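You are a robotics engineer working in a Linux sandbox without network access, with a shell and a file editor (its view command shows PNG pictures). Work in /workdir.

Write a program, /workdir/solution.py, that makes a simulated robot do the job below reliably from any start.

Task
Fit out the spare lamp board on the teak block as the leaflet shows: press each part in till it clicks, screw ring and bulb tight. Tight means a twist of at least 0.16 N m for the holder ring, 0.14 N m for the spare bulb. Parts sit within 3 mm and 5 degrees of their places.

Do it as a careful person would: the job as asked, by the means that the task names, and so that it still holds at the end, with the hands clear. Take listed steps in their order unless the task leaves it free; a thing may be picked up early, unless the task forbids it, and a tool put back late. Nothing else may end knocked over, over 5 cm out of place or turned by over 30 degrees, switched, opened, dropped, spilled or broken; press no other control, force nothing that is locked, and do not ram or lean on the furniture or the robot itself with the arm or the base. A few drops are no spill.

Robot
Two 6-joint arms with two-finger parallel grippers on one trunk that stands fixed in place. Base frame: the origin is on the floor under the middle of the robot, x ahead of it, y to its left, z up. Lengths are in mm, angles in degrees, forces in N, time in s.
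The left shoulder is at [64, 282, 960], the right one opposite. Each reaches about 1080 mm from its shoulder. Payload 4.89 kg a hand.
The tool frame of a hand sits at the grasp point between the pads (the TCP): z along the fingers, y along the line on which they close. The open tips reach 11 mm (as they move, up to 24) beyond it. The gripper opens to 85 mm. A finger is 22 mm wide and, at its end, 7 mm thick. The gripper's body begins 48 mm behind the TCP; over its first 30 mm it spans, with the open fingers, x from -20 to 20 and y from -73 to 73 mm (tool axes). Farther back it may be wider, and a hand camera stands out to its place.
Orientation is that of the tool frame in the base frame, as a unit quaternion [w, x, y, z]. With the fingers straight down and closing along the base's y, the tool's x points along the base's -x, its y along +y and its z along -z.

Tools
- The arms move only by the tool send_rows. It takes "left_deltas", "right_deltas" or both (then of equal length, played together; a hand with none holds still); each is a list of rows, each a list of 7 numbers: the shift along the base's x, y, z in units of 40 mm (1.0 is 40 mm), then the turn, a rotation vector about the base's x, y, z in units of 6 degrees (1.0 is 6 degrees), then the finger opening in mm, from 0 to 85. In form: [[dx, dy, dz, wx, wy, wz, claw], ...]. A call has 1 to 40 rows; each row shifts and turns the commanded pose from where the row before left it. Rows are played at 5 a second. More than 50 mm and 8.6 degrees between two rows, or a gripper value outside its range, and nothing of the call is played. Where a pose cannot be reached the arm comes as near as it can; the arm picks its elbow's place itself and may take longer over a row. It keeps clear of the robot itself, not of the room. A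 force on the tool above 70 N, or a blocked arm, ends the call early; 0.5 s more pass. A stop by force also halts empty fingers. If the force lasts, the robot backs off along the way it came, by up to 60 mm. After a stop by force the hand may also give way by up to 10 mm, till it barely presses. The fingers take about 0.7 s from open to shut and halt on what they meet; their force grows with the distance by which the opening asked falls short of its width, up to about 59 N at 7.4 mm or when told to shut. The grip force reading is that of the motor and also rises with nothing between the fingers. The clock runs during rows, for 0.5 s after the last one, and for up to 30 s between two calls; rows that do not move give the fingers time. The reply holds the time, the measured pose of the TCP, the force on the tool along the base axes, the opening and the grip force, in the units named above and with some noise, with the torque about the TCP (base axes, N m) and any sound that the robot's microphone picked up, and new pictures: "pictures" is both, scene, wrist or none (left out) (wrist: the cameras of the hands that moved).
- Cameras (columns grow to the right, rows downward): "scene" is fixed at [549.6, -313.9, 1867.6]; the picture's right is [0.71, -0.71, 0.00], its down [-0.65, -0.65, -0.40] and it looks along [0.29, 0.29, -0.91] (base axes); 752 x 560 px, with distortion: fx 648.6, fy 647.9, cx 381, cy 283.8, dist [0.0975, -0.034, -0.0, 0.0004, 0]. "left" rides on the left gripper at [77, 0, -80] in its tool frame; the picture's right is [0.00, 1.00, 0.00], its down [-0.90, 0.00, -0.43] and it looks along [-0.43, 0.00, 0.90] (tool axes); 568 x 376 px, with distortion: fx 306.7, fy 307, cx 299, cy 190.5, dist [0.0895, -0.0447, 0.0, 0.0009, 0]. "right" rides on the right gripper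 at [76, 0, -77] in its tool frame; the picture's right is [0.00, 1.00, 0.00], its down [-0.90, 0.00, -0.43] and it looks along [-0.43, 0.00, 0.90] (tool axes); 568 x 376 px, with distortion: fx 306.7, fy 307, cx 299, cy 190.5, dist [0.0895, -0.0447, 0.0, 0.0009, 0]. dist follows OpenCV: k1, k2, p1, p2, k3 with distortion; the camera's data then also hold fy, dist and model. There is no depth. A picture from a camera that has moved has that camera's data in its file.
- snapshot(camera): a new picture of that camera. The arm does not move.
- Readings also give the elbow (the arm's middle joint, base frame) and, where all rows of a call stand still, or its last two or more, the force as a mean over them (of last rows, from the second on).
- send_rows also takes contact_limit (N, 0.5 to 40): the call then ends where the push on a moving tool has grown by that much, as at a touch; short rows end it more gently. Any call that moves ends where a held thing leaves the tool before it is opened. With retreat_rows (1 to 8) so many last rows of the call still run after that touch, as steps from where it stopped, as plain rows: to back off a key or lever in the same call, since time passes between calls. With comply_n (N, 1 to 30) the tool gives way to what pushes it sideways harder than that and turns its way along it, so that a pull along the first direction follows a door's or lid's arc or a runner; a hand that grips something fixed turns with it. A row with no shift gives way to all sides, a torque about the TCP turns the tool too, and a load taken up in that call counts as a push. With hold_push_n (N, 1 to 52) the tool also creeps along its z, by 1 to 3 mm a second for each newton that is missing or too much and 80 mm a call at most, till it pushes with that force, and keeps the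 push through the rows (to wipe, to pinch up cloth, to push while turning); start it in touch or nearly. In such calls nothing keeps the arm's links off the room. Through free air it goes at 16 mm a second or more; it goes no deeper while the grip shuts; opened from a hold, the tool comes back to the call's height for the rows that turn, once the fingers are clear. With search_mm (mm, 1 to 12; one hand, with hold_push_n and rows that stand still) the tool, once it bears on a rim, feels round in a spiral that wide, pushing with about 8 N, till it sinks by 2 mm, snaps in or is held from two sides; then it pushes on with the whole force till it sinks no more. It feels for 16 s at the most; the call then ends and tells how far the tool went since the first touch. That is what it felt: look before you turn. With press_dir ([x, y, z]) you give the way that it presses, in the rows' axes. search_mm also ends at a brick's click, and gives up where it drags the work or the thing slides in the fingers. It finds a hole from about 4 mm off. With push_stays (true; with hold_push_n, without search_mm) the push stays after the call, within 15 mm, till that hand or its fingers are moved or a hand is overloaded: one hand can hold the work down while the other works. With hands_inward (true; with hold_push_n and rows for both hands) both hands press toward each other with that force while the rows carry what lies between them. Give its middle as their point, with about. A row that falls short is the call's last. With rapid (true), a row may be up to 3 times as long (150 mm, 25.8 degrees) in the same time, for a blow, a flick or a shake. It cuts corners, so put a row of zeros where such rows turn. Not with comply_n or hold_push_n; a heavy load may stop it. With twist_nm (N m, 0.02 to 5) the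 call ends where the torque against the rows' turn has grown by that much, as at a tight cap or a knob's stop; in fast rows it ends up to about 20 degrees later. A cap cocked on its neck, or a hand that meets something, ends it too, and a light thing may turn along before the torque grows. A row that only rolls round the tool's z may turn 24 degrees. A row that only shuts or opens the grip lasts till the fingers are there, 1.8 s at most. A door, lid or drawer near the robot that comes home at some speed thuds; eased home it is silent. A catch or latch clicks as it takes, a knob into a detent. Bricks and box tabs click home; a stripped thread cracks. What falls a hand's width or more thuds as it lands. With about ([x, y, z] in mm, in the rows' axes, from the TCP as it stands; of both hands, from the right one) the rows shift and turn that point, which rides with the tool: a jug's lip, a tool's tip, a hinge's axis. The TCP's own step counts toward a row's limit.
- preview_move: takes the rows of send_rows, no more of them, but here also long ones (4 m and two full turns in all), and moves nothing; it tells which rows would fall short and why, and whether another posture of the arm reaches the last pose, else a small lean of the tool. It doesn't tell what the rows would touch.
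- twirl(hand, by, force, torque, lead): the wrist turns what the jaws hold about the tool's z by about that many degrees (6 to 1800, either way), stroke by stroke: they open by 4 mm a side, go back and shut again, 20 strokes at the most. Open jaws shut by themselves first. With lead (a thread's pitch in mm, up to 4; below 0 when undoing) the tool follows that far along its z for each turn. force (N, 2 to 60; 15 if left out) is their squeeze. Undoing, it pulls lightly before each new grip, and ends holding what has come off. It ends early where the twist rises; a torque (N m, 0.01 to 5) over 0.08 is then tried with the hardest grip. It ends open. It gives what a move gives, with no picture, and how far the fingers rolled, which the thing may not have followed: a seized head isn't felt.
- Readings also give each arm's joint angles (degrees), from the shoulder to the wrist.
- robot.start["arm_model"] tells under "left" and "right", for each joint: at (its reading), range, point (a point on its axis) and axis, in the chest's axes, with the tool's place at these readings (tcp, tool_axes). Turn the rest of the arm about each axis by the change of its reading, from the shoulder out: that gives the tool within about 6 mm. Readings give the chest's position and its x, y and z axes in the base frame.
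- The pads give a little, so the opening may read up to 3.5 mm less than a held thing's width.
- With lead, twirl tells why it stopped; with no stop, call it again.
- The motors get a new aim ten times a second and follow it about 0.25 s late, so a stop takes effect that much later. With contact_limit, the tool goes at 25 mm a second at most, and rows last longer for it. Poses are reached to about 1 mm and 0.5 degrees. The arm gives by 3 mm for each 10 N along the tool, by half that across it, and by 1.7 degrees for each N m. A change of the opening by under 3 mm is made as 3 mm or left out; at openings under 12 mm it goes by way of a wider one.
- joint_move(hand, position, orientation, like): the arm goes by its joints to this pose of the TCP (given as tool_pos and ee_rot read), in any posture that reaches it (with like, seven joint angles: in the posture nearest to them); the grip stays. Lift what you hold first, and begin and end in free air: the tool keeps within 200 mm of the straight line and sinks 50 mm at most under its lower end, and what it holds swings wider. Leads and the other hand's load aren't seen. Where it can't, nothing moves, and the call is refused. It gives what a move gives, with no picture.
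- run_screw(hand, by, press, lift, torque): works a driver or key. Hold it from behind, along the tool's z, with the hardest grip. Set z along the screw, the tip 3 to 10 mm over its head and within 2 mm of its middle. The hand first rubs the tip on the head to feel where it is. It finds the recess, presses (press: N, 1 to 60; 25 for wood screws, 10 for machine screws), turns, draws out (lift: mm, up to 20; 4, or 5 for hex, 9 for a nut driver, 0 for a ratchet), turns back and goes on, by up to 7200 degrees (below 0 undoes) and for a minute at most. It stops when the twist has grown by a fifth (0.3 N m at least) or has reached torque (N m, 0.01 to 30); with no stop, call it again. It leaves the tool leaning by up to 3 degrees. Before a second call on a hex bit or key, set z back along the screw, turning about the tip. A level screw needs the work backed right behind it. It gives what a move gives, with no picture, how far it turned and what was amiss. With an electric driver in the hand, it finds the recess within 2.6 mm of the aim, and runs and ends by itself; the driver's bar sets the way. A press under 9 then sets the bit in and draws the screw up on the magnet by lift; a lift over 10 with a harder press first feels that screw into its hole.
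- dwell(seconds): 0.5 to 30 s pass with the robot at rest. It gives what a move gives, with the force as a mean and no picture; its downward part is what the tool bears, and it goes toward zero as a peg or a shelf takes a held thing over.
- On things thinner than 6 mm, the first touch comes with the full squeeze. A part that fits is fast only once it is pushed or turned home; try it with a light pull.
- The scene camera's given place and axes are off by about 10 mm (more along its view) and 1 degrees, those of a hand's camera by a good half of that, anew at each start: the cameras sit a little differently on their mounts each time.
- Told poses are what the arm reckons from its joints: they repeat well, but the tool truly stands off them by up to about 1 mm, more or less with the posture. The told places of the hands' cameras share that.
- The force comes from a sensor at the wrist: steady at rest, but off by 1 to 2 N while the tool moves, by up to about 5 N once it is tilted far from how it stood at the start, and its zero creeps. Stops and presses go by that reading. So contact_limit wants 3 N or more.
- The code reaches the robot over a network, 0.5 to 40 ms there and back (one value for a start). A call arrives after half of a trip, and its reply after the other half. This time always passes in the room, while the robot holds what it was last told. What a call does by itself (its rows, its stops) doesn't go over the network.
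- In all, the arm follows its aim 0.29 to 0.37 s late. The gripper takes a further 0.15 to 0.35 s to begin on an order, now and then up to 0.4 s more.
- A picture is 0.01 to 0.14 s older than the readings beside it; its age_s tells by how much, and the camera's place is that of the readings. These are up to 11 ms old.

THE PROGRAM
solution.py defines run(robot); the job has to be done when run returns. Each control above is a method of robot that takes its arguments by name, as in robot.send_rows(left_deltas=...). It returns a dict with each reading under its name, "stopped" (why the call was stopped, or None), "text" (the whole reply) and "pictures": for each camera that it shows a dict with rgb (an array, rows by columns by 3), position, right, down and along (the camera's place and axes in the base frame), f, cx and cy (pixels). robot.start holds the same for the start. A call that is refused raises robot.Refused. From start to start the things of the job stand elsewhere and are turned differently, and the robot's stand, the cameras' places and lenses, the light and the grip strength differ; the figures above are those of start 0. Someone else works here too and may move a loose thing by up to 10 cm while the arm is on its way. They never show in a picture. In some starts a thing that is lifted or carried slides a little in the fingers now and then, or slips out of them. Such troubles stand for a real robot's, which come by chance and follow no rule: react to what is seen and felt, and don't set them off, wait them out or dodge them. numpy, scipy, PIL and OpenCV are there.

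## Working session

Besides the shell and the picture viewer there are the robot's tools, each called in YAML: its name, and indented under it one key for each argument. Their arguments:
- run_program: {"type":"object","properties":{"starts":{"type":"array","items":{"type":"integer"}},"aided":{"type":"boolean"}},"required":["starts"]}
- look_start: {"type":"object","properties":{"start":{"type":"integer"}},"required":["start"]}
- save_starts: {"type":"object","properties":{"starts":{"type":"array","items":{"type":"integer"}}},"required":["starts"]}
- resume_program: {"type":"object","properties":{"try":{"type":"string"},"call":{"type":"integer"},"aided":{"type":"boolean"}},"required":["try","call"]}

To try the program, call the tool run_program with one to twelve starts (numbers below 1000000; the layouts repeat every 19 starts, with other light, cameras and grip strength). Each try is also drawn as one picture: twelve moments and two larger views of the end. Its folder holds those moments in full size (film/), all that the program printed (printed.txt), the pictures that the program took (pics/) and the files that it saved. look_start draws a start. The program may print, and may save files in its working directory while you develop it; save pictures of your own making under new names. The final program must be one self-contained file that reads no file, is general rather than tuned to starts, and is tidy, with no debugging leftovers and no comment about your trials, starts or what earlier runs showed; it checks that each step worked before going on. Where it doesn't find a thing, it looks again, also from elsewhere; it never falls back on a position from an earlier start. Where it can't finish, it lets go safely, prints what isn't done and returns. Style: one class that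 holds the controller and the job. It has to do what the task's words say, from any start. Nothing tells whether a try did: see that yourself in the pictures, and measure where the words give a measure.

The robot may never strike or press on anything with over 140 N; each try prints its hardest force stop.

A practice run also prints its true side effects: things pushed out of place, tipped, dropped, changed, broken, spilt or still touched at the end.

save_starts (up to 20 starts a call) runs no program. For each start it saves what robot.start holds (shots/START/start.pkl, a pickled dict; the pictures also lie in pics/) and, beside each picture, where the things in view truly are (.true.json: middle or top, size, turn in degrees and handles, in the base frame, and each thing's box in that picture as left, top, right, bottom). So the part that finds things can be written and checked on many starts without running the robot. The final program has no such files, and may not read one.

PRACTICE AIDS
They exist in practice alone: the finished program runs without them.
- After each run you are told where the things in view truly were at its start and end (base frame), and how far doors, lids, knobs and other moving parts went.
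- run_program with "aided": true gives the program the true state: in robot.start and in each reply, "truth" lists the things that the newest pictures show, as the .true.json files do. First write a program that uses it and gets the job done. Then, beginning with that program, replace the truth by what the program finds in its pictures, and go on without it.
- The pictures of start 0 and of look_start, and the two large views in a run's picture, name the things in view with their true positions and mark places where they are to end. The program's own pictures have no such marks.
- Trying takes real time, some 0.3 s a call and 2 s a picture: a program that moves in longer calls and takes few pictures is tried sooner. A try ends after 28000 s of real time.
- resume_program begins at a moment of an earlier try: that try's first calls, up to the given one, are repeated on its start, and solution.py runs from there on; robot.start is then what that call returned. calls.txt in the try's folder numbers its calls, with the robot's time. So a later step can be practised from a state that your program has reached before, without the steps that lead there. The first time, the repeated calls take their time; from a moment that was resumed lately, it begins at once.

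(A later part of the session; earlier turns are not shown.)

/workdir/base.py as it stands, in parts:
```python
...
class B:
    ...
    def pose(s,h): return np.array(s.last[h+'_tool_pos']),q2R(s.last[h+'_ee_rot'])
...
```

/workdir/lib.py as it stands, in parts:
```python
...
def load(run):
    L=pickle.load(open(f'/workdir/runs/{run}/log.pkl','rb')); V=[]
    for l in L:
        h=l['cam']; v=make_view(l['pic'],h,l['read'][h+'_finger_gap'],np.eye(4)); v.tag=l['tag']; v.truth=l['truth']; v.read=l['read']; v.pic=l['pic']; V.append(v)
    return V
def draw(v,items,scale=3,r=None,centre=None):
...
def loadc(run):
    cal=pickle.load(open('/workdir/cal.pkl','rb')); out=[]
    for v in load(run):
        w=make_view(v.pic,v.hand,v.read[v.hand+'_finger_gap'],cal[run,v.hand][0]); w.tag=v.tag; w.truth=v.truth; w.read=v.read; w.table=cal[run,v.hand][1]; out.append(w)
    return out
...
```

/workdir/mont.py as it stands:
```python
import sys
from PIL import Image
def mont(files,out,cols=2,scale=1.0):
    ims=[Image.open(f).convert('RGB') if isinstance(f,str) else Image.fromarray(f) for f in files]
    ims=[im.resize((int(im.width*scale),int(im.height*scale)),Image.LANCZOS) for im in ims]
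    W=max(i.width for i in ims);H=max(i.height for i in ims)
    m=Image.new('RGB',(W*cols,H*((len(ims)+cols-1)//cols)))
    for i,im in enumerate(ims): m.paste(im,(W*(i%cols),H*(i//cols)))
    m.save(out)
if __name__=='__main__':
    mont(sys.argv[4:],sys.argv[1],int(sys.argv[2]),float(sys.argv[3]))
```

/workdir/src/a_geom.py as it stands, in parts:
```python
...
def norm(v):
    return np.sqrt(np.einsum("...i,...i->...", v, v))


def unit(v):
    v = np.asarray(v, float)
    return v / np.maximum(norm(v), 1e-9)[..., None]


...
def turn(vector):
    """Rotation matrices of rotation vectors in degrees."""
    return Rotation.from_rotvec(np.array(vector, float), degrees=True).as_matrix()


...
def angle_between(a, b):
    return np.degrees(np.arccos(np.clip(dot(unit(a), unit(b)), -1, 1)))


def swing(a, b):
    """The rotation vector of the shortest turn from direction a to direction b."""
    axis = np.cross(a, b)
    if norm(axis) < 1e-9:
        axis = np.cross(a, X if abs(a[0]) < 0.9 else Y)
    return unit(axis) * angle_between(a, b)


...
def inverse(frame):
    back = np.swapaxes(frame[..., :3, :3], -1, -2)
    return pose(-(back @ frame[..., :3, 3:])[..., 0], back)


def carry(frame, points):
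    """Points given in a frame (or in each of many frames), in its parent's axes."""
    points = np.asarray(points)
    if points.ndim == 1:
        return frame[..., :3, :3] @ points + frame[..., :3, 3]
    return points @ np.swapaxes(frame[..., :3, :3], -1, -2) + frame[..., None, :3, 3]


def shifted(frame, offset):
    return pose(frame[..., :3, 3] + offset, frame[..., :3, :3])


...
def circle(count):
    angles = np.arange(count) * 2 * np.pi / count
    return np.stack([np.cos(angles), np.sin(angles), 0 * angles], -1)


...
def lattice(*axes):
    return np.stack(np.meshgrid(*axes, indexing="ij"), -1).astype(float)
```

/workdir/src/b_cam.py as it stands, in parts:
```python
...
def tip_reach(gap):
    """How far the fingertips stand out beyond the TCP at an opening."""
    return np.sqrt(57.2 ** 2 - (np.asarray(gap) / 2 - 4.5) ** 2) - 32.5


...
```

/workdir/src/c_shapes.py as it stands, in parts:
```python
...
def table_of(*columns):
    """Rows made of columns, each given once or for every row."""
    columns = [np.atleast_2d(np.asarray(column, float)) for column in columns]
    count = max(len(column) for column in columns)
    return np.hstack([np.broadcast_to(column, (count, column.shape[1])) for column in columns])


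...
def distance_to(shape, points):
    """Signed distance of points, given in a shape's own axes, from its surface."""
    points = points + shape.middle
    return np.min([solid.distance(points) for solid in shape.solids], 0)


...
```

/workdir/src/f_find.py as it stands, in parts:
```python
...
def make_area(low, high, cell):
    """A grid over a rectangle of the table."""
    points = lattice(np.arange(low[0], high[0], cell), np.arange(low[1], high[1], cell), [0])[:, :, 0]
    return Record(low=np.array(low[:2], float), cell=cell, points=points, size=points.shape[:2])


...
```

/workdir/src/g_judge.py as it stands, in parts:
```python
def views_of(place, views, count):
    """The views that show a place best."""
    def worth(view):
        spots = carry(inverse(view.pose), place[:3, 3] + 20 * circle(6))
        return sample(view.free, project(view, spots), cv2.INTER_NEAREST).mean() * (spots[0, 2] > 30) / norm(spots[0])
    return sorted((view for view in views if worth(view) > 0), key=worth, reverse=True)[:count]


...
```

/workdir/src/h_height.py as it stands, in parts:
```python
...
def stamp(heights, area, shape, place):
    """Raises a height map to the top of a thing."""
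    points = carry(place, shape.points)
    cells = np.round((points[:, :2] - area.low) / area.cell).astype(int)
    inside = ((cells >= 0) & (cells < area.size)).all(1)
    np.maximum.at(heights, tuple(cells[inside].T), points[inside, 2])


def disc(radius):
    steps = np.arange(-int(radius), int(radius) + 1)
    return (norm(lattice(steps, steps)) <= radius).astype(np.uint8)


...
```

```bash
cd /workdir; cat > src/i_arm.py <<'E'


# ---------------------------------------------------------------- the arms and the room they have

SHOULDERS = {hand: np.array([60, 420 * SIDE[hand], 960]) for hand in HANDS}
ARM_OFFSET, HAND_LENGTH, WRIST_LINK, LONGEST_STRETCH = 134, 242, 100, 813
DOWN = np.diag([-1.0, 1, -1])
GROUND = make_area(ROOM.low, ROOM.points[-1, -1] + ROOM.cell, ROOM.cell / 2)
RINGS = np.float32([0, 2, 4, 6, 10, 16, 26])


def posture(hand, position, pointing):
    """How an arm stands with its TCP at a position and its fingers pointing one way."""
    wrist = position - HAND_LENGTH * pointing - SHOULDERS[hand]
    heading = np.arctan2(wrist[..., 1], wrist[..., 0]) \
        + SIDE[hand] * np.arcsin(ARM_OFFSET / np.maximum(norm(wrist[..., :2]), ARM_OFFSET))
    out = np.stack([np.cos(heading), np.sin(heading), 0 * heading], -1)
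    across = np.cross(Z, out)
    link = unit(np.cross(pointing, across))
    joint = wrist - WRIST_LINK * link
    housings = np.stack([wrist, joint, joint + SIDE[hand] * ARM_OFFSET * across], -2) + SHOULDERS[hand]
    return Record(out=out, link=link, stretch=np.hypot(dot(joint, out), joint[..., 2]), housings=housings)


def roll_of(hand, tools):
    """The angle of the wrist's last joint."""
    link = posture(hand, tools[..., :3, 3], tools[..., :3, 2]).link
    return np.degrees(np.arctan2(dot(link, tools[..., :3, 1]), -dot(link, tools[..., :3, 0])))


def tool_at(hand, position, pointing, roll):
    """The tool's pose at a roll of the wrist, leaned outward where the arm is too short for it."""
    for _ in range(4):
        arm = posture(hand, position, pointing)
        lean = np.clip(arm.stretch - LONGEST_STRETCH, 0, 40) / 200
        pointing = unit(pointing + arm.out * lean[..., None])
    link = posture(hand, position, pointing).link
    roll = np.radians(roll)[..., None]
    side = np.sin(roll) * link - np.cos(roll) * np.cross(pointing, link)
    return pose(position, np.stack([np.cross(side, pointing), side, pointing], -1))


def moved(hand, tool, offset):
    """A tool's pose shifted, and kept within reach."""
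    goal = shifted(tool, offset)
    return tool_at(hand, goal[:3, 3], goal[:3, 2], roll_of(hand, goal))


@lru_cache
def hand_points(narrow, wide):
    """Points on a hand that moves between two openings, with the least and the ample clearance of each."""
    def crate(*spans):
        return lattice(*[np.linspace(*span) for span in spans]).reshape(-1, 3)
    fingers, tip, inner = [], tip_reach(wide), wide / 2
    for gap in (narrow, wide):
        fingers.append(crate((-11, 11, 5), (gap / 2 + 1, gap / 2 + 7.5, 2), (tip_reach(gap), 0, 1)))
    fingers += [crate((-11, 11, 2), (narrow / 2 + 2, inner + 7.5, 2), (tip - 8, 0, 1)),
                crate((-11, 11, 3), (inner + 15, 0, 1), (tip - 27, tip - 16, 2)),
                crate((-11, 11, 2), (inner, 0, 1), (tip - 27, tip - 16, 2))]
    links = [crate((-19.5, 19.5, 3), (inner, inner + 28, 2), (tip - 52, tip - 38, 2)),
             crate((-19.5, 19.5, 3), (63 + max(wide - 65, 0) / 2, 0, 1), (-80, tip - 62, 2))]
    fingers, links = (np.vstack([*side, np.vstack(side) * [1, -1, 1]]) for side in (fingers, links))
    body = np.vstack([links, crate((-20, 20, 3), (-12, 12, 2), (-48, 0, 1)),
                      crate((70, 102, 3), (-18, 18, 3), (-110, -70, 2)), crate((102, 0, 1), (-18, 18, 3), (-90, 0, 1)),
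                      crate((-58, 0, 1), (-16, 16, 3), (-120, -80, 2)),
                      *[42 * circle(10) - back * Z for back in (82, 130, 185)]])
    return np.vstack([table_of(fingers, 2, 6), table_of(body, 6, 16)]).astype(np.float32)


HOUSING = 50 * np.vstack([-Z, unit(circle(5) - Z), circle(6)])


def make_ground(room, things):
    """The top of everything over each cell of the table, and the highest top within each ring round it."""
    tops = cv2.resize(room, GROUND.size[::-1], interpolation=cv2.INTER_NEAREST)
    for thing in things:
        stamp(tops, GROUND, *thing)
    layers = [cv2.morphologyEx(tops, cv2.MORPH_CLOSE, np.ones((3, 3), np.uint8))]
    for step in np.diff(RINGS):
        layers.append(cv2.dilate(layers[-1], disc(step / GROUND.cell + 0.3)))
    return np.dstack(layers)


def tops_under(ground, points):
    cells = np.rint((points[..., :2] - GROUND.low.astype(np.float32)) / GROUND.cell).astype(np.int32)
    index = np.ravel_multi_index((cells[..., 0], cells[..., 1]), GROUND.size, mode="clip")
    return ground.reshape(-1, len(RINGS)).take(index, 0)


def clearance(ground, points):
    """About how far points are from everything, up to the widest ring."""
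    tops = tops_under(ground, points)
    clear = np.minimum(points[..., 2] - tops[..., 0], RINGS[-1])
    for ring, inner in enumerate(RINGS[:-1], 1):
        clear = np.minimum(clear, np.maximum(points[..., 2] - tops[..., ring], inner + 1))
    return clear


def crowding(value, ample, least):
    """A cost that grows from 0 at an ample value to 1 at the least that will do, and is endless beyond."""
    share = np.maximum((ample - value) / (ample - least), 0)
    return np.where(share > 1, np.inf, share ** 2)


def pose_costs(tools, points, ground, rise=20):
    """For each hand, how awkward or tight tool poses are; the arm has to reach a rise over them, too."""
    costs = np.zeros((len(HANDS), len(tools)))
    for cost, hand in zip(costs, HANDS):
        arm = posture(hand, tools[:, :3, 3], tools[:, :3, 2])
        stretch = np.maximum(arm.stretch, posture(hand, tools[:, :3, 3] + rise * Z, tools[:, :3, 2]).stretch)
        cost += crowding(stretch, LONGEST_STRETCH - 35, LONGEST_STRETCH) + crowding(stretch, 350, 250)
        cost += crowding(np.abs(roll_of(hand, tools)), 100, 167) / 2
        usable = np.isfinite(cost)
        housings = arm.housings[usable, :, None] + HOUSING
        cost[usable] += crowding(clearance(ground, housings).min((1, 2)), 26, 10)
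    usable = np.isfinite(costs).any(0)
    points = np.broadcast_to(points, (len(tools), *points.shape[-2:]))[usable]
    clear = clearance(ground, carry(tools[usable].astype(np.float32), points[..., :3]))
    costs[:, usable] += 2 * crowding(clear, points[..., 4], points[..., 3]).max(1)
    return costs


def route(hand, start, end, ground, points):
    """Tool poses from one pose to another, raised so that the given points of the tool pass over everything."""
    ends = np.array([start, end])
    rolls = roll_of(hand, ends)
    count = max(norm(end[:3, 3] - start[:3, 3]) / 20, (np.ptp(rolls) + angle_between(*ends[:, :3, 2])) / 8)
    share = np.linspace(0, 1, int(count) + 2)
    position, pointing, roll = (first + np.multiply.outer(share, last - first)
                                for first, last in (ends[:, :3, 3], ends[:, :3, 2], rolls))
    lift = np.zeros(len(share))
    for _ in range(3):
        tools = tool_at(hand, position + np.outer(lift, Z), unit(pointing), roll)
        housings = posture(hand, tools[:, :3, 3], tools[:, :3, 2]).housings[:, :, None] + HOUSING
        swept = np.hstack([carry(tools, points), housings.reshape(len(tools), -1, 3)])
        need = lift + (tops_under(ground, swept)[..., -2] + 20 - swept[..., 2]).max(1)
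        slope = 15 * np.maximum(np.abs(np.subtract.outer(share, share)) * (len(share) - 1) - 1, 0)
        lift = np.clip((need - slope).max(1), lift, 220)
    return [*tool_at(hand, position + np.outer(lift, Z), unit(pointing), roll), end]


def looking_at(target, distance, heading, pitch):
    """The tool's pose whose camera looks at a target, so many degrees off straight down."""
    rotation = turn(heading * Z) @ turn((25.5 - pitch) * Y) @ DOWN
    return pose(target - rotation @ carry(CAMERA, distance * Z), rotation)


def viewpoints(target, ground):
    """Poses from which the cameras may look at a target, and their costs for each hand."""
    choices = np.array(list(product((180, 225, 280), range(0, 360, 30), (45, 30, 15))))
    tools = np.array([looking_at(target, *choice) for choice in choices])
    eyes = (tools @ CAMERA)[:, :3, 3]
    sight = target + (eyes - target)[:, None] * np.linspace(0.1, 0.9, 25)[:, None]
    screened = (clearance(ground, sight) < 0).any(1)
    points = hand_points(85, 85) + np.float32([0, 0, 0, 10, 10])
    return tools, pose_costs(tools, points, ground) + 4 * screened + choices @ [1 / 60, 0, -1 / 30]
E
cat > src/j_plan.py <<'E'


# ---------------------------------------------------------------- holding the parts

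FACES = {  # where a part can be held: closing axis, width, half length and span in height of the faces, cost
    "switch": ((X, 24, 23, 17, 26, 0), (Y, 50, 11, 17, 26, 0)),
    "socket": ((X, 48, 28, 16, 34, 0), (Y, 56, 24, 16, 34, 0)),
    "regulator": ((X, 38, 23, 17, 27, 0), (Y, 50, 17, 17, 27, 0)),
    "holder": ((Y, 36, 1, 21, 44, 0), (Y, 56, 1, 13, 19, 1.5)),
    "fuse base": ((X, 28, 29, 16, 31, 0), (Y, 58, 14, 16, 31, 0)),
    "lens": ((Y, 21.8, 1, 14, 22.7, 0),),
    "carrier": ((X, 22, 23, 12, 27, 0), (Y, 52, 9, 12, 27, 0)),
    "cap": ((Y, 24.6, 1, 1, 17, 0),),
    "ring": ((Y, 46.2, 1, 0, 18, 0),),
    "adaptor": ((X, 38, 13, 16, 44, 0), (Y, 28, 18, 16, 44, 0)),
    "bulb": ((Y, 54.4, 2, 66, 76, 0),)}
RESTS = {  # which way of a part may point up when it is set down between two holds, and the cost
    "switch": ((Z, 0), ((1, 0, 0.1), 0), ((-1, 0, 0.1), 0)),
    "socket": ((Z, 0), (X, 1)), "regulator": ((Z, 0), ((1, 0, 0.1), 1)),
    "holder": ((Z, 0), ((1, 0, -0.3), 3)), "fuse base": ((Z, 0), (X, 0)),
    "lens": ((Z, 0.5), (X, 3)), "carrier": ((X, 0), (-Z, 0)), "cap": ((Z, 0), (X, 3)), "ring": ((Z, 0),),
    "adaptor": ((Y, 0), (X, 0.5)), "bulb": (((1, 0, 0.23), 2),)}
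PRESSES = {  # how the fingertips press a part: closing axis (None: any), opening, height, cost
    "switch": ((Y, 32, 27, 0), (None, 0, 31, 2)), "socket": ((None, 16, 34, 0),),
    "regulator": ((None, 14, 27.7, 0),), "holder": ((None, 25, 44, 0),), "fuse base": ((None, 0, 31, 0),),
    "lens": ((None, 0, 32, 0),), "carrier": ((None, 0, 29, 0),), "cap": ((None, 0, 18, 0),),
    "adaptor": ((None, 0, 45, 0),)}
STEEPEST, HOP = 64, 3.0


def make_holds(rows):
    """Ways to set the hand to a part: the tool's pose in the part's axes, the opening and the cost of each."""
    poses, widths, costs = map(np.array, zip(*rows))
    return Record(poses=poses, widths=widths, costs=costs)


def tool_on(tip, axis, pointing, gap):
    """The tool's pose from the middle between its fingertips."""
    return pose(tip - tip_reach(gap) * pointing, np.array([np.cross(axis, pointing), axis, pointing]).T)


@lru_cache
def grips(kind):
    """The holds whose pads cover enough of a part's faces and touch nothing else of it."""
    shape, rows = SHAPES[kind], []
    for axis, width, half, low, high, cost in FACES[kind]:
        face = lattice(np.linspace(-half, half, 9), np.linspace(low, high, 9)).reshape(-1, 2)
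        face = face @ [np.cross(axis, Z), Z] - shape.middle
        hand = hand_points(width + 2, width + 2)
        found = []
        for angle, depth, offset in product(range(0, 360, 10), (0, 2.5, 5, 8, 11), (-5, 0, 5)):
            pointing = turn(angle * axis) @ -Z
            tip = face.mean(0) + depth * pointing + offset * np.cross(axis, pointing)
            inside = np.minimum((tip - face) @ pointing, 11 - np.abs((tip - face) @ np.cross(axis, pointing)))
            found.append((np.clip(inside / 3, 0, 1).mean(), tip, pointing, offset))
        best = np.median(np.reshape([row[0] for row in found], (36, -1)).max(1))
        for (cover, tip, pointing, offset), way in product(found, (axis, -axis)):
            tool = tool_on(tip, way, pointing, width)
            if cover > 0.38 * best and (distance_to(shape, carry(tool, hand[:, :3])) > hand[:, 3] - 2).all():
                rows.append((tool, width, cost + 4 * max(1 - cover / best, 0) ** 2 + abs(offset) / 40))
    return make_holds(rows)


@lru_cache
def presses(kind):
    """The holds that set the lowest edge of the fingertips on the middle of a part's top."""
    rows = []
    for along, gap, height, cost in PRESSES[kind]:
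        for axis, angle in product(circle(12) if along is None else (along, -along), range(-40, 41, 10)):
            pointing = turn(angle * axis) @ -Z
            across = np.cross(axis, pointing)
            tip = height * Z - SHAPES[kind].middle + 11 * np.sign(round(across[2], 3)) * across
            rows.append((tool_on(tip, axis, pointing, gap), gap, cost + abs(angle) / 20))
    return make_holds(rows)


def alike(kind, place):
    """A part's place turned in all the ways that leave it as it is; for a round one, the first has its y level."""
    folds = SHAPES[kind].folds
    start = 0 if folds else np.degrees(np.arctan2(place[2, 1], place[2, 0]))
    return place @ pose(rotation=turn(np.outer(start + np.arange(0, 360, 360 / (folds or 24)), Z)))


def hold_costs(holds, places, ground, play, fine=False):
    """The cost of each hold for each hand at each of a part's places, with the fingers opened by a play.

    Fine work wants the camera to look down on the part.
    """
    costs = np.full((len(HANDS), len(places), len(holds.costs)), np.inf, np.float32)
    steepness = angle_between(places[:, None, 2, :3], -holds.poses[:, :3, 2])
    place, hold = np.nonzero(steepness < STEEPEST)
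    if len(hold):
        tools = places[place] @ holds.poses[hold]
        widths, which = np.unique(holds.widths[hold], return_inverse=True)
        points = np.array([hand_points(width, min(width + play, 85)) for width in widths])[which]
        costs[:, place, hold] = pose_costs(tools, points, ground) + holds.costs[hold] \
            + (steepness[place, hold] / 55) ** 2 + (tools[:, 2, 1] * 3) ** 2 \
            + fine * (np.minimum(tools[:, 2, 0], 0) * 3) ** 2
    return costs


def free_spots(kind, ground, supports):
    """Spots with room to set a part down; supports are masks of level tops with their heights."""
    found = []
    for mask, height in supports:
        room = cv2.distanceTransform((mask & (ground[..., 0] < height + 1)).astype(np.uint8), cv2.DIST_L2, 5)
        room = room[::5, ::5] * GROUND.cell
        points = GROUND.points[::5, ::5] + height * Z
        ample = room > SHAPES[kind].radius * 0.8 + 6
        worth = np.minimum(room, 60) - np.maximum(points[..., 0] - 720, 0) / 8 - np.abs(points[..., 1]) / 40
        found += zip(worth[ample], points[ample])
    spots = []
    for _, point in sorted(found, key=lambda spot: -spot[0]):
        if len(spots) < 9 and all(norm(point - spot) > 85 for spot in spots):
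            spots.append(point)
    return spots


def resting_places(kind, spots):
    """The stops at which a part may be set down: each has equal places, their costs and the fingers' play."""
    shape, stops = SHAPES[kind], []
    for (up, cost), spot in product(RESTS[kind], spots):
        up = unit(up)
        for heading in range(0, 30 if shape.folds == 0 and up[2] > 0.99 else 360, 30):
            place = pose(spot - (shape.hull @ up).min() * Z, turn(heading * Z) @ turn(swing(up, Z)))
            places = alike(kind, place)
            places = places[np.abs(places[:, 2, 1]) < 0.1] if shape.folds == 0 else places
            stops.append(Record(places=places, costs=np.full(len(places), HOP + cost), final=False))
    return stops


def stop_costs(holds, stop, ground):
    """The cost of each hold for each hand at each place of a stop, with all that follows from there."""
    return hold_costs(holds, stop.places, ground, 8 if stop.final else 12, stop.final) + stop.costs[:, None]


def chain(kind, goal, stops, ground):
    """The cost of bringing a part to its goal from each hold in each hand, by way of up to two stops.

    The stops' costs grow by what is left to do from them.
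    """
    holds = grips(kind)
    left = stop_costs(holds, goal, ground).min(1)
    if stops:
        there = np.array([hold_costs(holds, stop.places, ground, 12).min(1) for stop in stops])
        tolls = np.array([stop.costs[0] for stop in stops])
        for _ in range(2):
            onward = tolls + (there + left).min((1, 2))
            left = np.minimum(left, (there + onward[:, None, None]).min(0))
        for stop, cost in zip(stops, onward):
            stop.costs[:] = cost
    return left
E
cat > src/k_seats.py <<'E'


# ---------------------------------------------------------------- the job

def make_seat(kind, x, y, bottom, rim, host=None, slack=1.0, pitch=0.0):
    """A part's place on the block; heights count from the block's top.

    rim is where its foot first meets its host, and slack how high it rests before it is fastened.
    """
    place = pose(np.array([x, y, BLOCK_HEIGHT / 2 + bottom]) + SHAPES[kind].middle)
    return Record(kind=kind, place=place, depth=rim - bottom, host=host, slack=slack, pitch=pitch)


SEATS = (
    make_seat("switch", -103, -39, -16, 0), make_seat("switch", -63, -39, -16, 0), make_seat("switch", -23, -39, -16, 0),
    make_seat("socket", 90, -39, -16, 0), make_seat("regulator", 27, -39, -16, 0),
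    make_seat("holder", 35, 38, -12, 0), make_seat("fuse base", -50, 38, -16, 0), make_seat("lens", -103, 38, -14, 0),
    make_seat("carrier", -50, 38, 5, 15, "fuse base"), make_seat("cap", 27, -39, 11.7, 21, "regulator", 1.5),
    make_seat("ring", 35, 38, 8, 32, "holder", slack=6, pitch=2),
    make_seat("adaptor", 90, -39, 2.8, 18, "socket"),
    make_seat("bulb", 35, 38, 12, 32, "holder", slack=11, pitch=3.6))


def entry_stop(seat, place):
    """The stop at which a part is let go in its seat: as deep as the fingers have room."""
    rises = np.arange(seat.slack, seat.depth - 5.4, 1.5)
    places = np.vstack([shifted(alike(seat.kind, place), rise * Z) for rise in rises])
    costs = 1.5 * ((rises - seat.slack) / (seat.depth - seat.slack - 3)) ** 2
    return Record(places=places, costs=np.repeat(costs, len(places) // len(rises)), final=True)
E
cat > t_plan.py <<'E'
from lib import *
F=pickle.load(open('found.pkl','rb'))
def supports(d):
    bare=cv2.resize(cv2.erode(cv2.morphologyEx(d['bare'].astype(np.uint8),cv2.MORPH_CLOSE,disc(4)),disc(2)),GROUND.size[::-1],interpolation=cv2.INTER_NEAREST)>0
    out=[(bare,d['table'])]
    for n in('switch board','lamp board'):
        loc=carry(inverse(d['big'][n]),GROUND.points+d['table']*Z)
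        out.append(((np.abs(loc[...,:2])<SHAPES[n].hull[:,:2].max(0)).all(-1),d['table']+8))
    return out
def desc(T): return f"t{angle_between(T[:3,2],-Z):.0f}{'lo' if T[2,0]<-.05 else 'hi'}"
if __name__=='__main__':
  t0=time.time(); print({k:len(grips(k).costs) for k in FACES},time.time()-t0)
  for run,d in F.items():
    if len(sys.argv)>1 and run not in sys.argv: continue
    loose=list(d['found']); fixed=[(SHAPES[n],T) for n,T in d['big'].items()]; room=(d['H']+d['table']).astype(np.float32); sup=supports(d); out=[]; t0=time.time()
    for seat in SEATS:
        k=seat.kind; c=[p for p in loose if p[0]==k]; place=d['big']['block']@seat.place
        if c:
            part=c[0]; loose=[p for p in loose if p is not part]; T=part[1]
            if k=='ring' and T[2,2]<0: T=T@pose(rotation=DOWN)
            g=make_ground(room,fixed+[(SHAPES[n],P) for n,P in loose]); H=grips(k); goal=entry_stop(seat,place)
            pl=alike(k,T); take=np.minimum(hold_costs(H,pl,g,14),hold_costs(H,pl,g,8)+1)
            tot=take.min(1)+chain(k,goal,[],g); stops=[]; direct=tot.min()
            if direct>take.min()+HOP+1.5 or not np.isfinite(direct):
                stops=resting_places(k,free_spots(k,g,sup)); tot=take.min(1)+chain(k,goal,stops,g)
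            h,i=np.unravel_index(tot.argmin(),tot.shape); s=f"{k[:4]}:{tot.min():.1f}"
            if np.isfinite(tot.min()):
                one=make_holds([(H.poses[i],H.widths[i],H.costs[i])])
                cs=[(stop_costs(one,st,g)[h,:,0],st) for st in [goal]+stops]; cc,st=min(cs,key=lambda x:x[0].min()); P=st.places[cc.argmin()]
                s+=f"{'LR'[h]} {desc(pl[take[h,:,i].argmin()]@H.poses[i])}>{desc(P@H.poses[i])}"+(f" d{seat.depth-(P[2,3]-place[2,3]):.0f}" if st.final else f" HOP(d={direct:.0f})")
            else: s+=f" FAIL take{take.min():.1f} goal{stop_costs(H,goal,g).min():.1f} stops{len(stops)}"
            if k in PRESSES:
                pc=hold_costs(presses(k),shifted(place,3*Z)[None],g,0).min()
                if pc>1.5: s+=f" press{pc:.1f}"
            out.append(s)
        fixed.append((SHAPES[k],place))
    print(run,f'{time.time()-t0:.0f}s',' | '.join(out))
E
python t_plan.py
```

```text
{'switch': 1852, 'socket': 1736, 'regulator': 1856, 'holder': 1240, 'fuse base': 1800, 'lens': 864, 'carrier': 1864, 'cap': 956, 'ring': 956, 'adaptor': 2160, 'bulb': 728} 2.3742446899414062
003_start10 14s swit:1.5R t21hi>t20hi d8 | swit:5.0L t29lo>t60hi d6 | swit:4.0L t30lo>t60hi d6 | sock:1.4L t17hi>t0hi d9 | regu:0.8L t0hi>t0hi d9 | hold:0.3R t30lo>t10hi d11 | fuse:0.8L t1hi>t0hi d10 | lens:12.1L t1hi>t0hi HOP(d=13) | carr:1.5L t33lo>t10hi d8 | cap:1.2L t3hi>t0hi d8 | ring:0.9R t1hi>t0hi d18 | adap:6.2R t26lo>t0hi HOP(d=11) | bulb:6.0R t3hi>t3lo HOP(d=inf)
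003_start3 16s swit:6.2L t40lo>t50hi HOP(d=inf) | swit:6.1L t38lo>t50hi HOP(d=inf) | swit:5.3R t30lo>t60hi d6 | sock:1.3R t21hi>t0hi d9 | regu:0.8R t1hi>t0hi d9 | hold:0.0R t0hi>t0hi d11 | fuse:2.2L t20hi>t20hi d8 | lens:inf FAIL takeinf goal0.8 stops117 | carr:2.1R t21hi>t20hi d8 | cap:1.9L t10hi>t10hi d8 | ring:1.4R t0hi>t0hi d18 | adap:6.3R t1hi>t0hi HOP(d=9) | bulb:0.0R t2hi>t0hi d9
003_start6 18s swit:9.2L t60hi>t30lo HOP(d=inf) | swit:4.5R t30lo>t60hi d6 | swit:6.1L t50hi>t40lo HOP(d=7) | sock:0.8R t1hi>t0hi d9 | regu:1.1L t17hi>t0hi d9 | hold:0.0R t1hi>t0hi d11 | fuse:7.6L t1hi>t0hi HOP(d=inf) | lens:5.8R t42lo>t50hi d6 | carr:4.9R t41lo>t50hi d6 | cap:1.1L t1hi>t0hi d8 | ring:1.0R t7hi>t10hi d18 | adap:4.0L t40lo>t50hi d14 | bulb:1.0R t37lo>t40hi d9
004_start0 12s swit:5.2L t29lo>t60hi d6 press1.8 | swit:4.5L t29lo>t60hi d6 | swit:7.8L t2hi>t6lo HOP(d=inf) | sock:0.8R t1hi>t0hi d9 | regu:0.9L t1hi>t0hi d9 | hold:0.3R t11lo>t10hi d11 | fuse:2.4L t30hi>t30hi d6 | lens:2.8R t28hi>t30hi d6 | carr:8.9L t1hi>t0hi HOP(d=inf) | cap:1.5L t1hi>t0hi d8 | ring:0.8R t1hi>t0hi d18 | adap:2.8R t29lo>t60hi d11 | bulb:6.0R t4hi>t3lo HOP(d=13)
004_start1 17s swit:inf FAIL takeinf goal0.5 stops324 | swit:3.2L t29lo>t60hi d8 | swit:6.0L t30lo>t60hi d6 | sock:1.0R t1hi>t0hi d9 | regu:1.0R t25lo>t0hi d9 | hold:0.0R t1hi>t0hi d11 | fuse:1.0L t10hi>t10hi d9 | lens:9.7L t41hi>t50lo HOP(d=11) | carr:19.3L t1hi>t0hi HOP(d=inf) | cap:2.1L t9lo>t10lo d8 | ring:0.7R t9lo>t10hi d16 | adap:inf FAIL takeinf goal0.2 stops216 | bulb:0.0R t1hi>t0hi d9
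004_start11 18s swit:7.4L t0hi>t6lo HOP(d=inf) | swit:6.3L t49hi>t40lo HOP(d=inf) | swit:4.1R t40lo>t50hi d6 | sock:0.9R t15hi>t0hi d9 | regu:0.8L t2hi>t0hi d9 | hold:0.0R t1hi>t0hi d11 | fuse:0.8L t0hi>t0hi d10 | lens:6.1L t46hi>t20lo d6 | carr:7.5L t60hi>t30lo d6 | cap:1.6L t2hi>t0hi d8 | ring:1.0L t0hi>t0hi d18 | adap:5.6R t1hi>t0hi HOP(d=6) | bulb:1.4L t43lo>t50hi d9
004_start12 14s swit:7.8L t32lo>t60hi HOP(d=inf) | swit:10.0L t1hi>t6lo HOP(d=inf) | swit:7.5L t39lo>t50hi HOP(d=inf) | sock:0.9R t18lo>t0hi d9 | regu:0.8R t1hi>t0hi d9 | hold:0.9R t9hi>t30hi d11 | fuse:0.8L t2hi>t0hi d10 | lens:6.2L t35lo>t60hi d6 | carr:3.7L t38lo>t20hi d6 | cap:2.4L t19hi>t20hi d8 | ring:0.8R t0hi>t0hi d18 | adap:3.9R t30lo>t60hi d10 | bulb:0.9R t32lo>t40hi d9
004_start15 19s swit:5.6L t41lo>t60hi d6 | swit:4.1L t38lo>t50hi d6 | swit:7.4L t1hi>t6lo HOP(d=inf) | sock:1.1L t1hi>t0hi d9 | regu:1.6L t17hi>t0hi d9 | hold:0.1R t9hi>t10hi d11 | fuse:6.9L t12lo>t0hi HOP(d=inf) | lens:6.9L t53hi>t40lo HOP(d=11) | carr:8.5L t2hi>t0hi HOP(d=10) | cap:1.2L t1hi>t0hi d8 | ring:1.0R t0hi>t0hi d18 | adap:4.8R t40lo>t60hi d13 | bulb:2.1R t41lo>t50hi d9
004_start2 21s swit:7.0L t30lo>t60hi HOP(d=10) | swit:8.5L t49lo>t40hi d6 | swit:6.3L t40lo>t50hi HOP(d=7) | sock:0.8L t1hi>t0hi d9 | regu:0.8L t1hi>t0hi d9 | hold:0.0R t1hi>t0hi d11 | fuse:0.8L t0hi>t0hi d10 | lens:12.8L t12hi>t10hi HOP(d=13) | carr:5.0L t31lo>t60hi d6 | cap:1.7L t6hi>t30hi d6 | ring:0.8R t0hi>t0hi d18 | adap:inf FAIL takeinf goal0.1 stops216 | bulb:1.6R t34lo>t60hi d9
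004_start7 17s swit:7.2L t50hi>t40lo HOP(d=inf) | swit:6.5L t38lo>t50hi HOP(d=inf) | swit:6.0L t49hi>t40lo HOP(d=inf) | sock:2.3L t21hi>t20hi d6 | regu:1.5R t14lo>t0hi d9 | hold:0.4R t10lo>t10lo d11 | fuse:0.8L t1hi>t0hi d10 | lens:14.3L t16hi>t10hi HOP(d=inf) | carr:4.1L t34lo>t40hi d6 | cap:1.8L t7hi>t10hi d8 | ring:2.0R t10lo>t10lo d18 | adap:9.1R t61hi>t30lo d14 | bulb:1.1R t31lo>t40hi d9
004_start8 17s swit:7.0L t24lo>t60hi HOP(d=inf) | swit:8.0L t50hi>t40lo HOP(d=inf) | swit:6.7L t48hi>t40lo HOP(d=inf) | sock:0.9R t0hi>t0hi d9 | regu:0.8R t0hi>t0hi d9 | hold:1.9R t15hi>t50hi d11 | fuse:0.8L t1hi>t0hi d10 | lens:6.2L t33lo>t60hi d6 | carr:5.0L t40lo>t50hi d6 | cap:2.1L t10lo>t10lo d8 | ring:0.8R t0hi>t0hi d18 | adap:5.8R t24lo>t0hi HOP(d=10)
```

```bash
cd /workdir; cat > t_fail.py <<'E'
from t_plan import *
ims=[]
for run,k,idx in(('003_start3','lens',0),('004_start1','switch',0),('004_start1','adaptor',0),('004_start2','adaptor',0),('004_start1','carrier',0),('003_start10','lens',0)):
    d=F[run]; V=loadc(run); part=[p for p in d['found'] if p[0]==k][idx]; T=part[1]
    vs=views_of(T,V,2)
    for v in vs: ims.append(cv2.resize(draw(v,[(SHAPES[k],T)],2,110),(300,300),interpolation=cv2.INTER_AREA))
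    g=make_ground((d['H']+d['table']).astype(np.float32),[(SHAPES[n],P) for n,P in d['big'].items()]+[(SHAPES[p[0]],p[1]) for p in d['found'] if p is not part])
    t=g[...,0].copy(); c=((T[:2,3]-GROUND.low)/2).astype(int); im=cv2.applyColorMap(np.clip((t[c[0]-50:c[0]+50,c[1]-50:c[1]+50]-d['table'])*5,0,255).astype(np.uint8),cv2.COLORMAP_JET)[...,::-1]
    im=cv2.resize(im,(300,300),interpolation=cv2.INTER_NEAREST)
    for p in carry(T,SHAPES[k].points[::3]): q=(p[:2]-GROUND.low)/2-c+50.5; im[int(q[0]*3),int(q[1]*3)]=255
    ims.append(np.ascontiguousarray(im[::-1,::-1])); print(run,k,six(T),T[2,:3])
mont(ims,'v/a.png',6,1)
E
python t_fail.py
```

```text
003_start3 lens [764.    23.64 769.99  98.63  -9.1  134.09] [0.95 0.05 0.3 ]
004_start1 switch [773.25 404.74 771.99  30.11 -86.37  29.26] [ 1.    0.01 -0.  ]
004_start1 adaptor [ 701.25 -404.02  783.51   -1.55 -127.06 -126.68] [ 0.02  1.   -0.  ]
004_start2 adaptor [ 635.74 -352.82  782.79   88.06   19.2    19.73] [0.   1.   0.01]
004_start1 carrier [880.94 358.12 773.87 -12.82 179.35  -1.57] [-0.   -0.02 -1.  ]
003_start10 lens [915.01 140.92 770.01  25.46 -89.54  35.04] [ 0.99 -0.12 -0.02]
```

View /workdir/v/a.png

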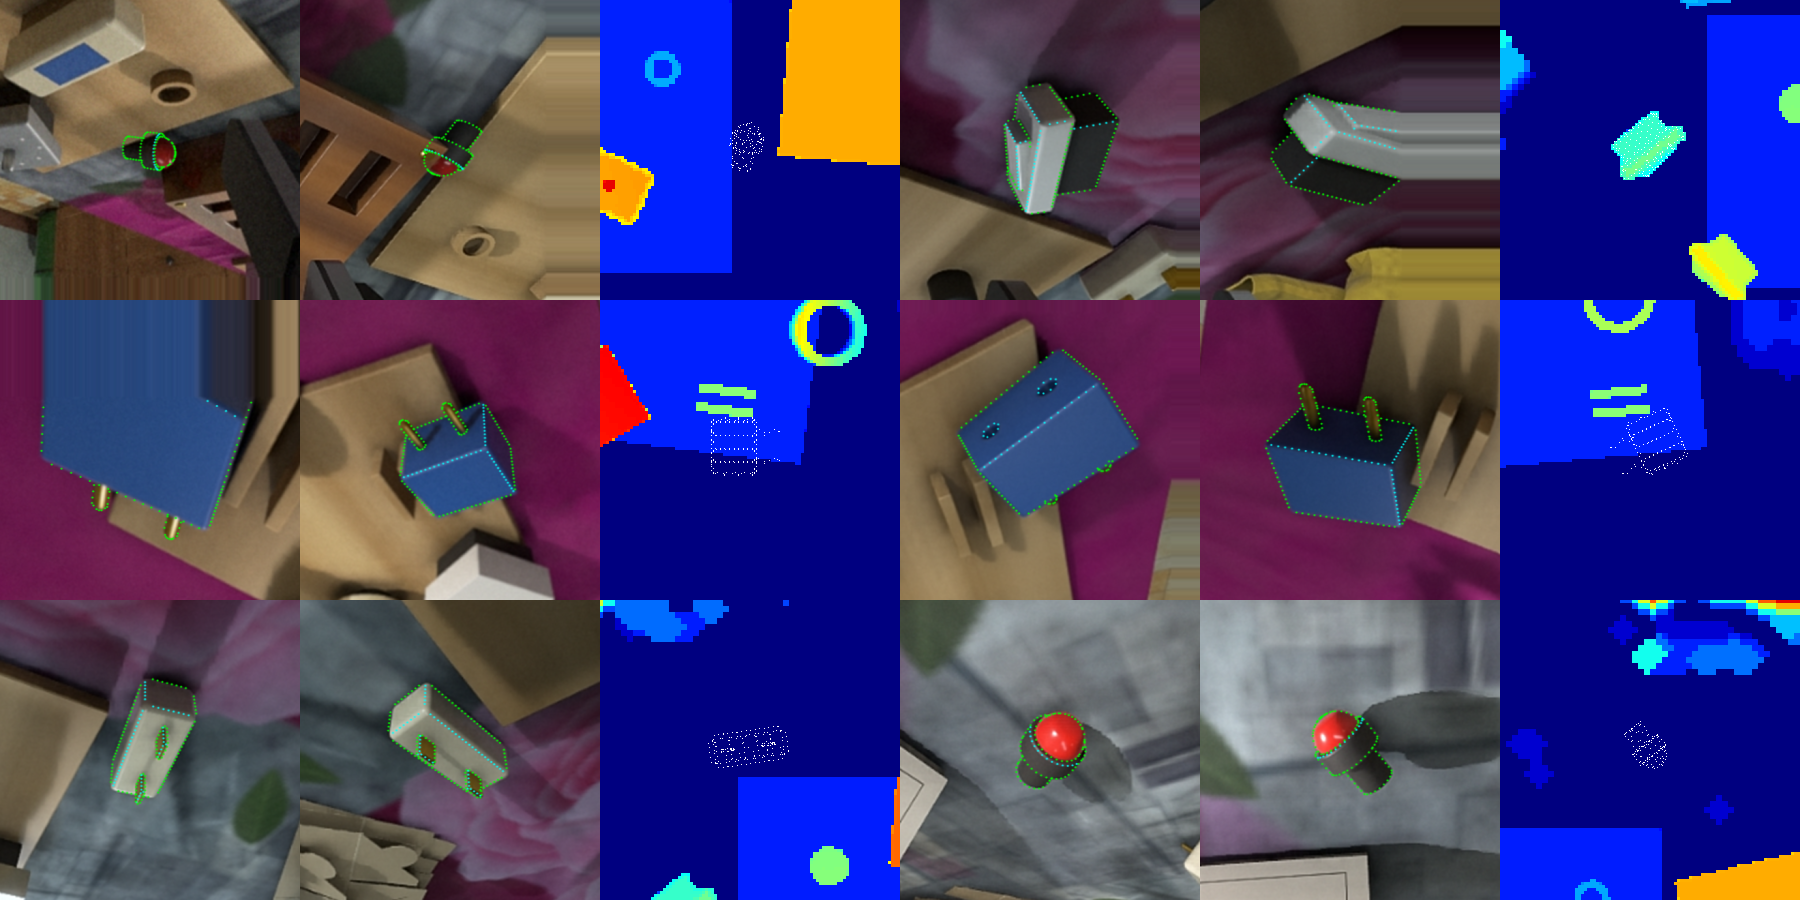

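```bash
cd /workdir; python - <<'E'
import re
s=open('src/j_plan.py').read()
a=s.index('FACES = {'); b=s.index('RESTS = {')
s=s[:a]+'''FACES = {  # the boxes by whose faces a part can be held: closing axes, width, length, bottom, top, cost
    "switch": (((X, Y), 24, 50, 17, 26, 0), ((Z,), 14, 20, 0, 31, 3)),
    "socket": (((X, Y), 48, 56, 16, 34, 0), ((Z,), 42, 42, 0, 34, 1)),
    "regulator": (((X, Y), 38, 50, 17, 27, 0), ((Z,), 6, 6, 0, 37, 3)),
    "holder": (((Y,), 2, 36, 21, 44, 0), ((Y,), 2, 56, 13, 19, 1.5), ((Z,), 26, 26, 0, 44, 1)),
    "fuse base": (((X, Y), 28, 58, 16, 31, 0), ((Z,), 22, 44, 0, 31, 1)),
    "lens": (((Y,), 2, 21.8, 14, 22.7, 0), ((Z,), 6, 6, 0, 32, 3)),
    "carrier": (((X, Y), 22, 52, 12, 27, 0),),
    "cap": (((Y,), 2, 24.6, 1, 17, 0), ((Z,), 16, 16, 0, 18, 1)),
    "ring": (((Y,), 2, 46.2, 0, 18, 0),),
    "adaptor": (((X, Y), 38, 28, 16, 44, 0), ((Z,), 38, 28, 15.2, 45, 1)),
    "bulb": (((Y,), 4, 54.4, 66, 76, 0),)}
'''+s[b:]
a=s.index('@lru_cache\ndef grips'); b=s.index('@lru_cache\ndef presses')
s=s[:a]+'''def face_holds(shape, axis, size, middle, cost):
    """The holds on two faces of a box whose pads cover enough of them and touch nothing else of the part."""
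    width, spans = size @ axis, size * (1 - axis)
    face = lattice(*[np.linspace(-span, span, 9 if span else 1) / 2 for span in spans]).reshape(-1, 3)
    hand, rows = hand_points(width + 2, width + 2), []
    for angle in range(0, 360, 10):
        pointing = turn(angle * axis) @ (X if axis[2] else Z)
        across = np.cross(axis, pointing)
        shifts = np.array(list(product((-7, -3.5, 0, 2.5, 5, 8, 11), (-5, 0, 5))))
        tips = shifts @ [pointing, across]
        inside = np.minimum((tips[:, None] - face) @ pointing, 11 - np.abs((tips[:, None] - face) @ across))
        covers = np.clip(inside / 3.5, 0, 1).mean(1)
        covers /= min(covers.max(), 220 / spans[spans > 0].prod())
        for (cover, tip), way in product(zip(covers, tips), (axis, -axis)):
            tool = tool_on(middle + tip, way, pointing, width)
            if cover > 0.3 and (distance_to(shape, carry(tool, hand[:, :3])) > hand[:, 3] - 2).all():
                rows.append((tool, width, cost + 6 * max(1 - cover, 0) ** 2 + abs(tip @ across) / 40
                             + max(4 - tip @ pointing, 0) / 12))
    return rows


@lru_cache
def grips(kind):
    shape = SHAPES[kind]
    return make_holds([row for axes, width, length, bottom, top, cost in FACES[kind] for axis in axes
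                       for row in face_holds(shape, axis, np.array([width, length, top - bottom]),
                                             (bottom + top) / 2 * Z - shape.middle, cost)])


'''+s[b:]
open('src/j_plan.py','w').write(s)
E
python - <<'E'
import pickle,numpy as np
F=pickle.load(open('/workdir/found.pkl','rb'))
f=F['004_start1']['found']; sw=[p for p in f if p[0]=='switch']; print([p[1][:3,3].round() for p in sw])
for i,p in enumerate(sw):
    if any(np.linalg.norm(p[1][:3,3]-q[1][:3,3])<12 for q in sw[:i]): F['004_start1']['found']=[q for q in f if q is not p]
pickle.dump(F,open('/workdir/found.pkl','wb'))
E
python t_plan.py 003_start3 004_start1 004_start2 004_start0 004_start11
```

```text
[array([773., 405., 772.]), array([692., 354., 780.]), array([773., 405., 772.])]
{'switch': 3324, 'socket': 3428, 'regulator': 3260, 'holder': 2794, 'fuse base': 3572, 'lens': 1788, 'carrier': 2424, 'cap': 2076, 'ring': 996, 'adaptor': 4296, 'bulb': 798} 3.773616075515747
003_start3 25s swit:6.3L t40lo>t50hi HOP(d=inf) | swit:6.2L t38lo>t50hi HOP(d=inf) | swit:5.7R t30lo>t60hi d6 | sock:0.3R t11lo>t10hi d12 | regu:0.5R t1hi>t0hi d9 | hold:0.0R t0hi>t0hi d11 | fuse:1.2L t20hi>t20hi d9 | lens:inf FAIL takeinf goal0.9 stops117 | carr:2.3R t21hi>t20hi d6 | cap:2.4L t10hi>t10hi d6 | ring:1.8R t0hi>t0hi d18 | adap:5.5R t1hi>t0hi HOP(d=8) | bulb:0.0R t2hi>t0hi d9
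004_start0 18s swit:6.0L t29lo>t60hi d6 press1.8 | swit:5.5L t29lo>t60hi d6 | swit:9.0L t2hi>t6lo HOP(d=inf) | sock:0.0R t1hi>t0hi d14 | regu:0.6L t1hi>t0hi d9 | hold:0.3R t11lo>t10hi d11 | fuse:1.9L t30hi>t30hi d8 | lens:2.9R t28hi>t30hi d6 | carr:8.8L t1hi>t0hi HOP(d=inf) | cap:1.9L t1hi>t0hi d8 | ring:1.1R t1hi>t0hi d18 | adap:2.0R t29lo>t60hi d13 | bulb:6.0R t4hi>t3lo HOP(d=13)
004_start1 25s swit:6.5L t30lo>t60hi d6 | swit:3.7L t39lo>t50hi d6 | sock:0.2R t1hi>t0hi d14 | regu:0.7R t25lo>t0hi d9 | hold:0.0R t1hi>t0hi d11 | fuse:0.5L t0hi>t0hi d12 | lens:11.0L t41hi>t50lo HOP(d=13) | carr:20.3L t1hi>t0hi HOP(d=inf) | cap:3.1L t9lo>t10lo d6 | ring:0.7R t9lo>t10hi d16 | adap:7.1R t1hi>t0hi HOP(d=inf) | bulb:0.0R t1hi>t0hi d9
004_start11 31s swit:7.3L t50hi>t40lo HOP(d=inf) | swit:6.2L t49hi>t40lo HOP(d=inf) | swit:5.2R t40lo>t50hi d6 | sock:0.1R t15hi>t0hi d14 | regu:0.5L t2hi>t0hi d9 | hold:0.0R t1hi>t0hi d11 | fuse:0.2L t0hi>t0hi d12 | lens:7.2L t46hi>t20lo d6 | carr:7.2L t60hi>t30lo d6 | cap:2.1L t2hi>t0hi d8 | ring:1.4L t0hi>t0hi d18 | adap:4.8R t1hi>t0hi HOP(d=5) | bulb:1.4L t43lo>t50hi d9
004_start2 31s swit:7.3L t30lo>t60hi HOP(d=11) | swit:9.2L t29lo>t60hi HOP(d=10) | swit:6.4L t40lo>t50hi HOP(d=7) | sock:0.0L t1hi>t0hi d14 | regu:0.5L t1hi>t0hi d9 | hold:0.0R t1hi>t0hi d11 | fuse:0.2L t0hi>t0hi d12 | lens:14.1L t32hi>t60lo d6 | carr:5.0L t31lo>t60hi d6 | cap:2.1L t6hi>t30hi d6 | ring:1.2R t0hi>t0hi d18 | adap:7.0R t1hi>t0hi HOP(d=8) | bulb:1.6R t34lo>t60hi d9
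```

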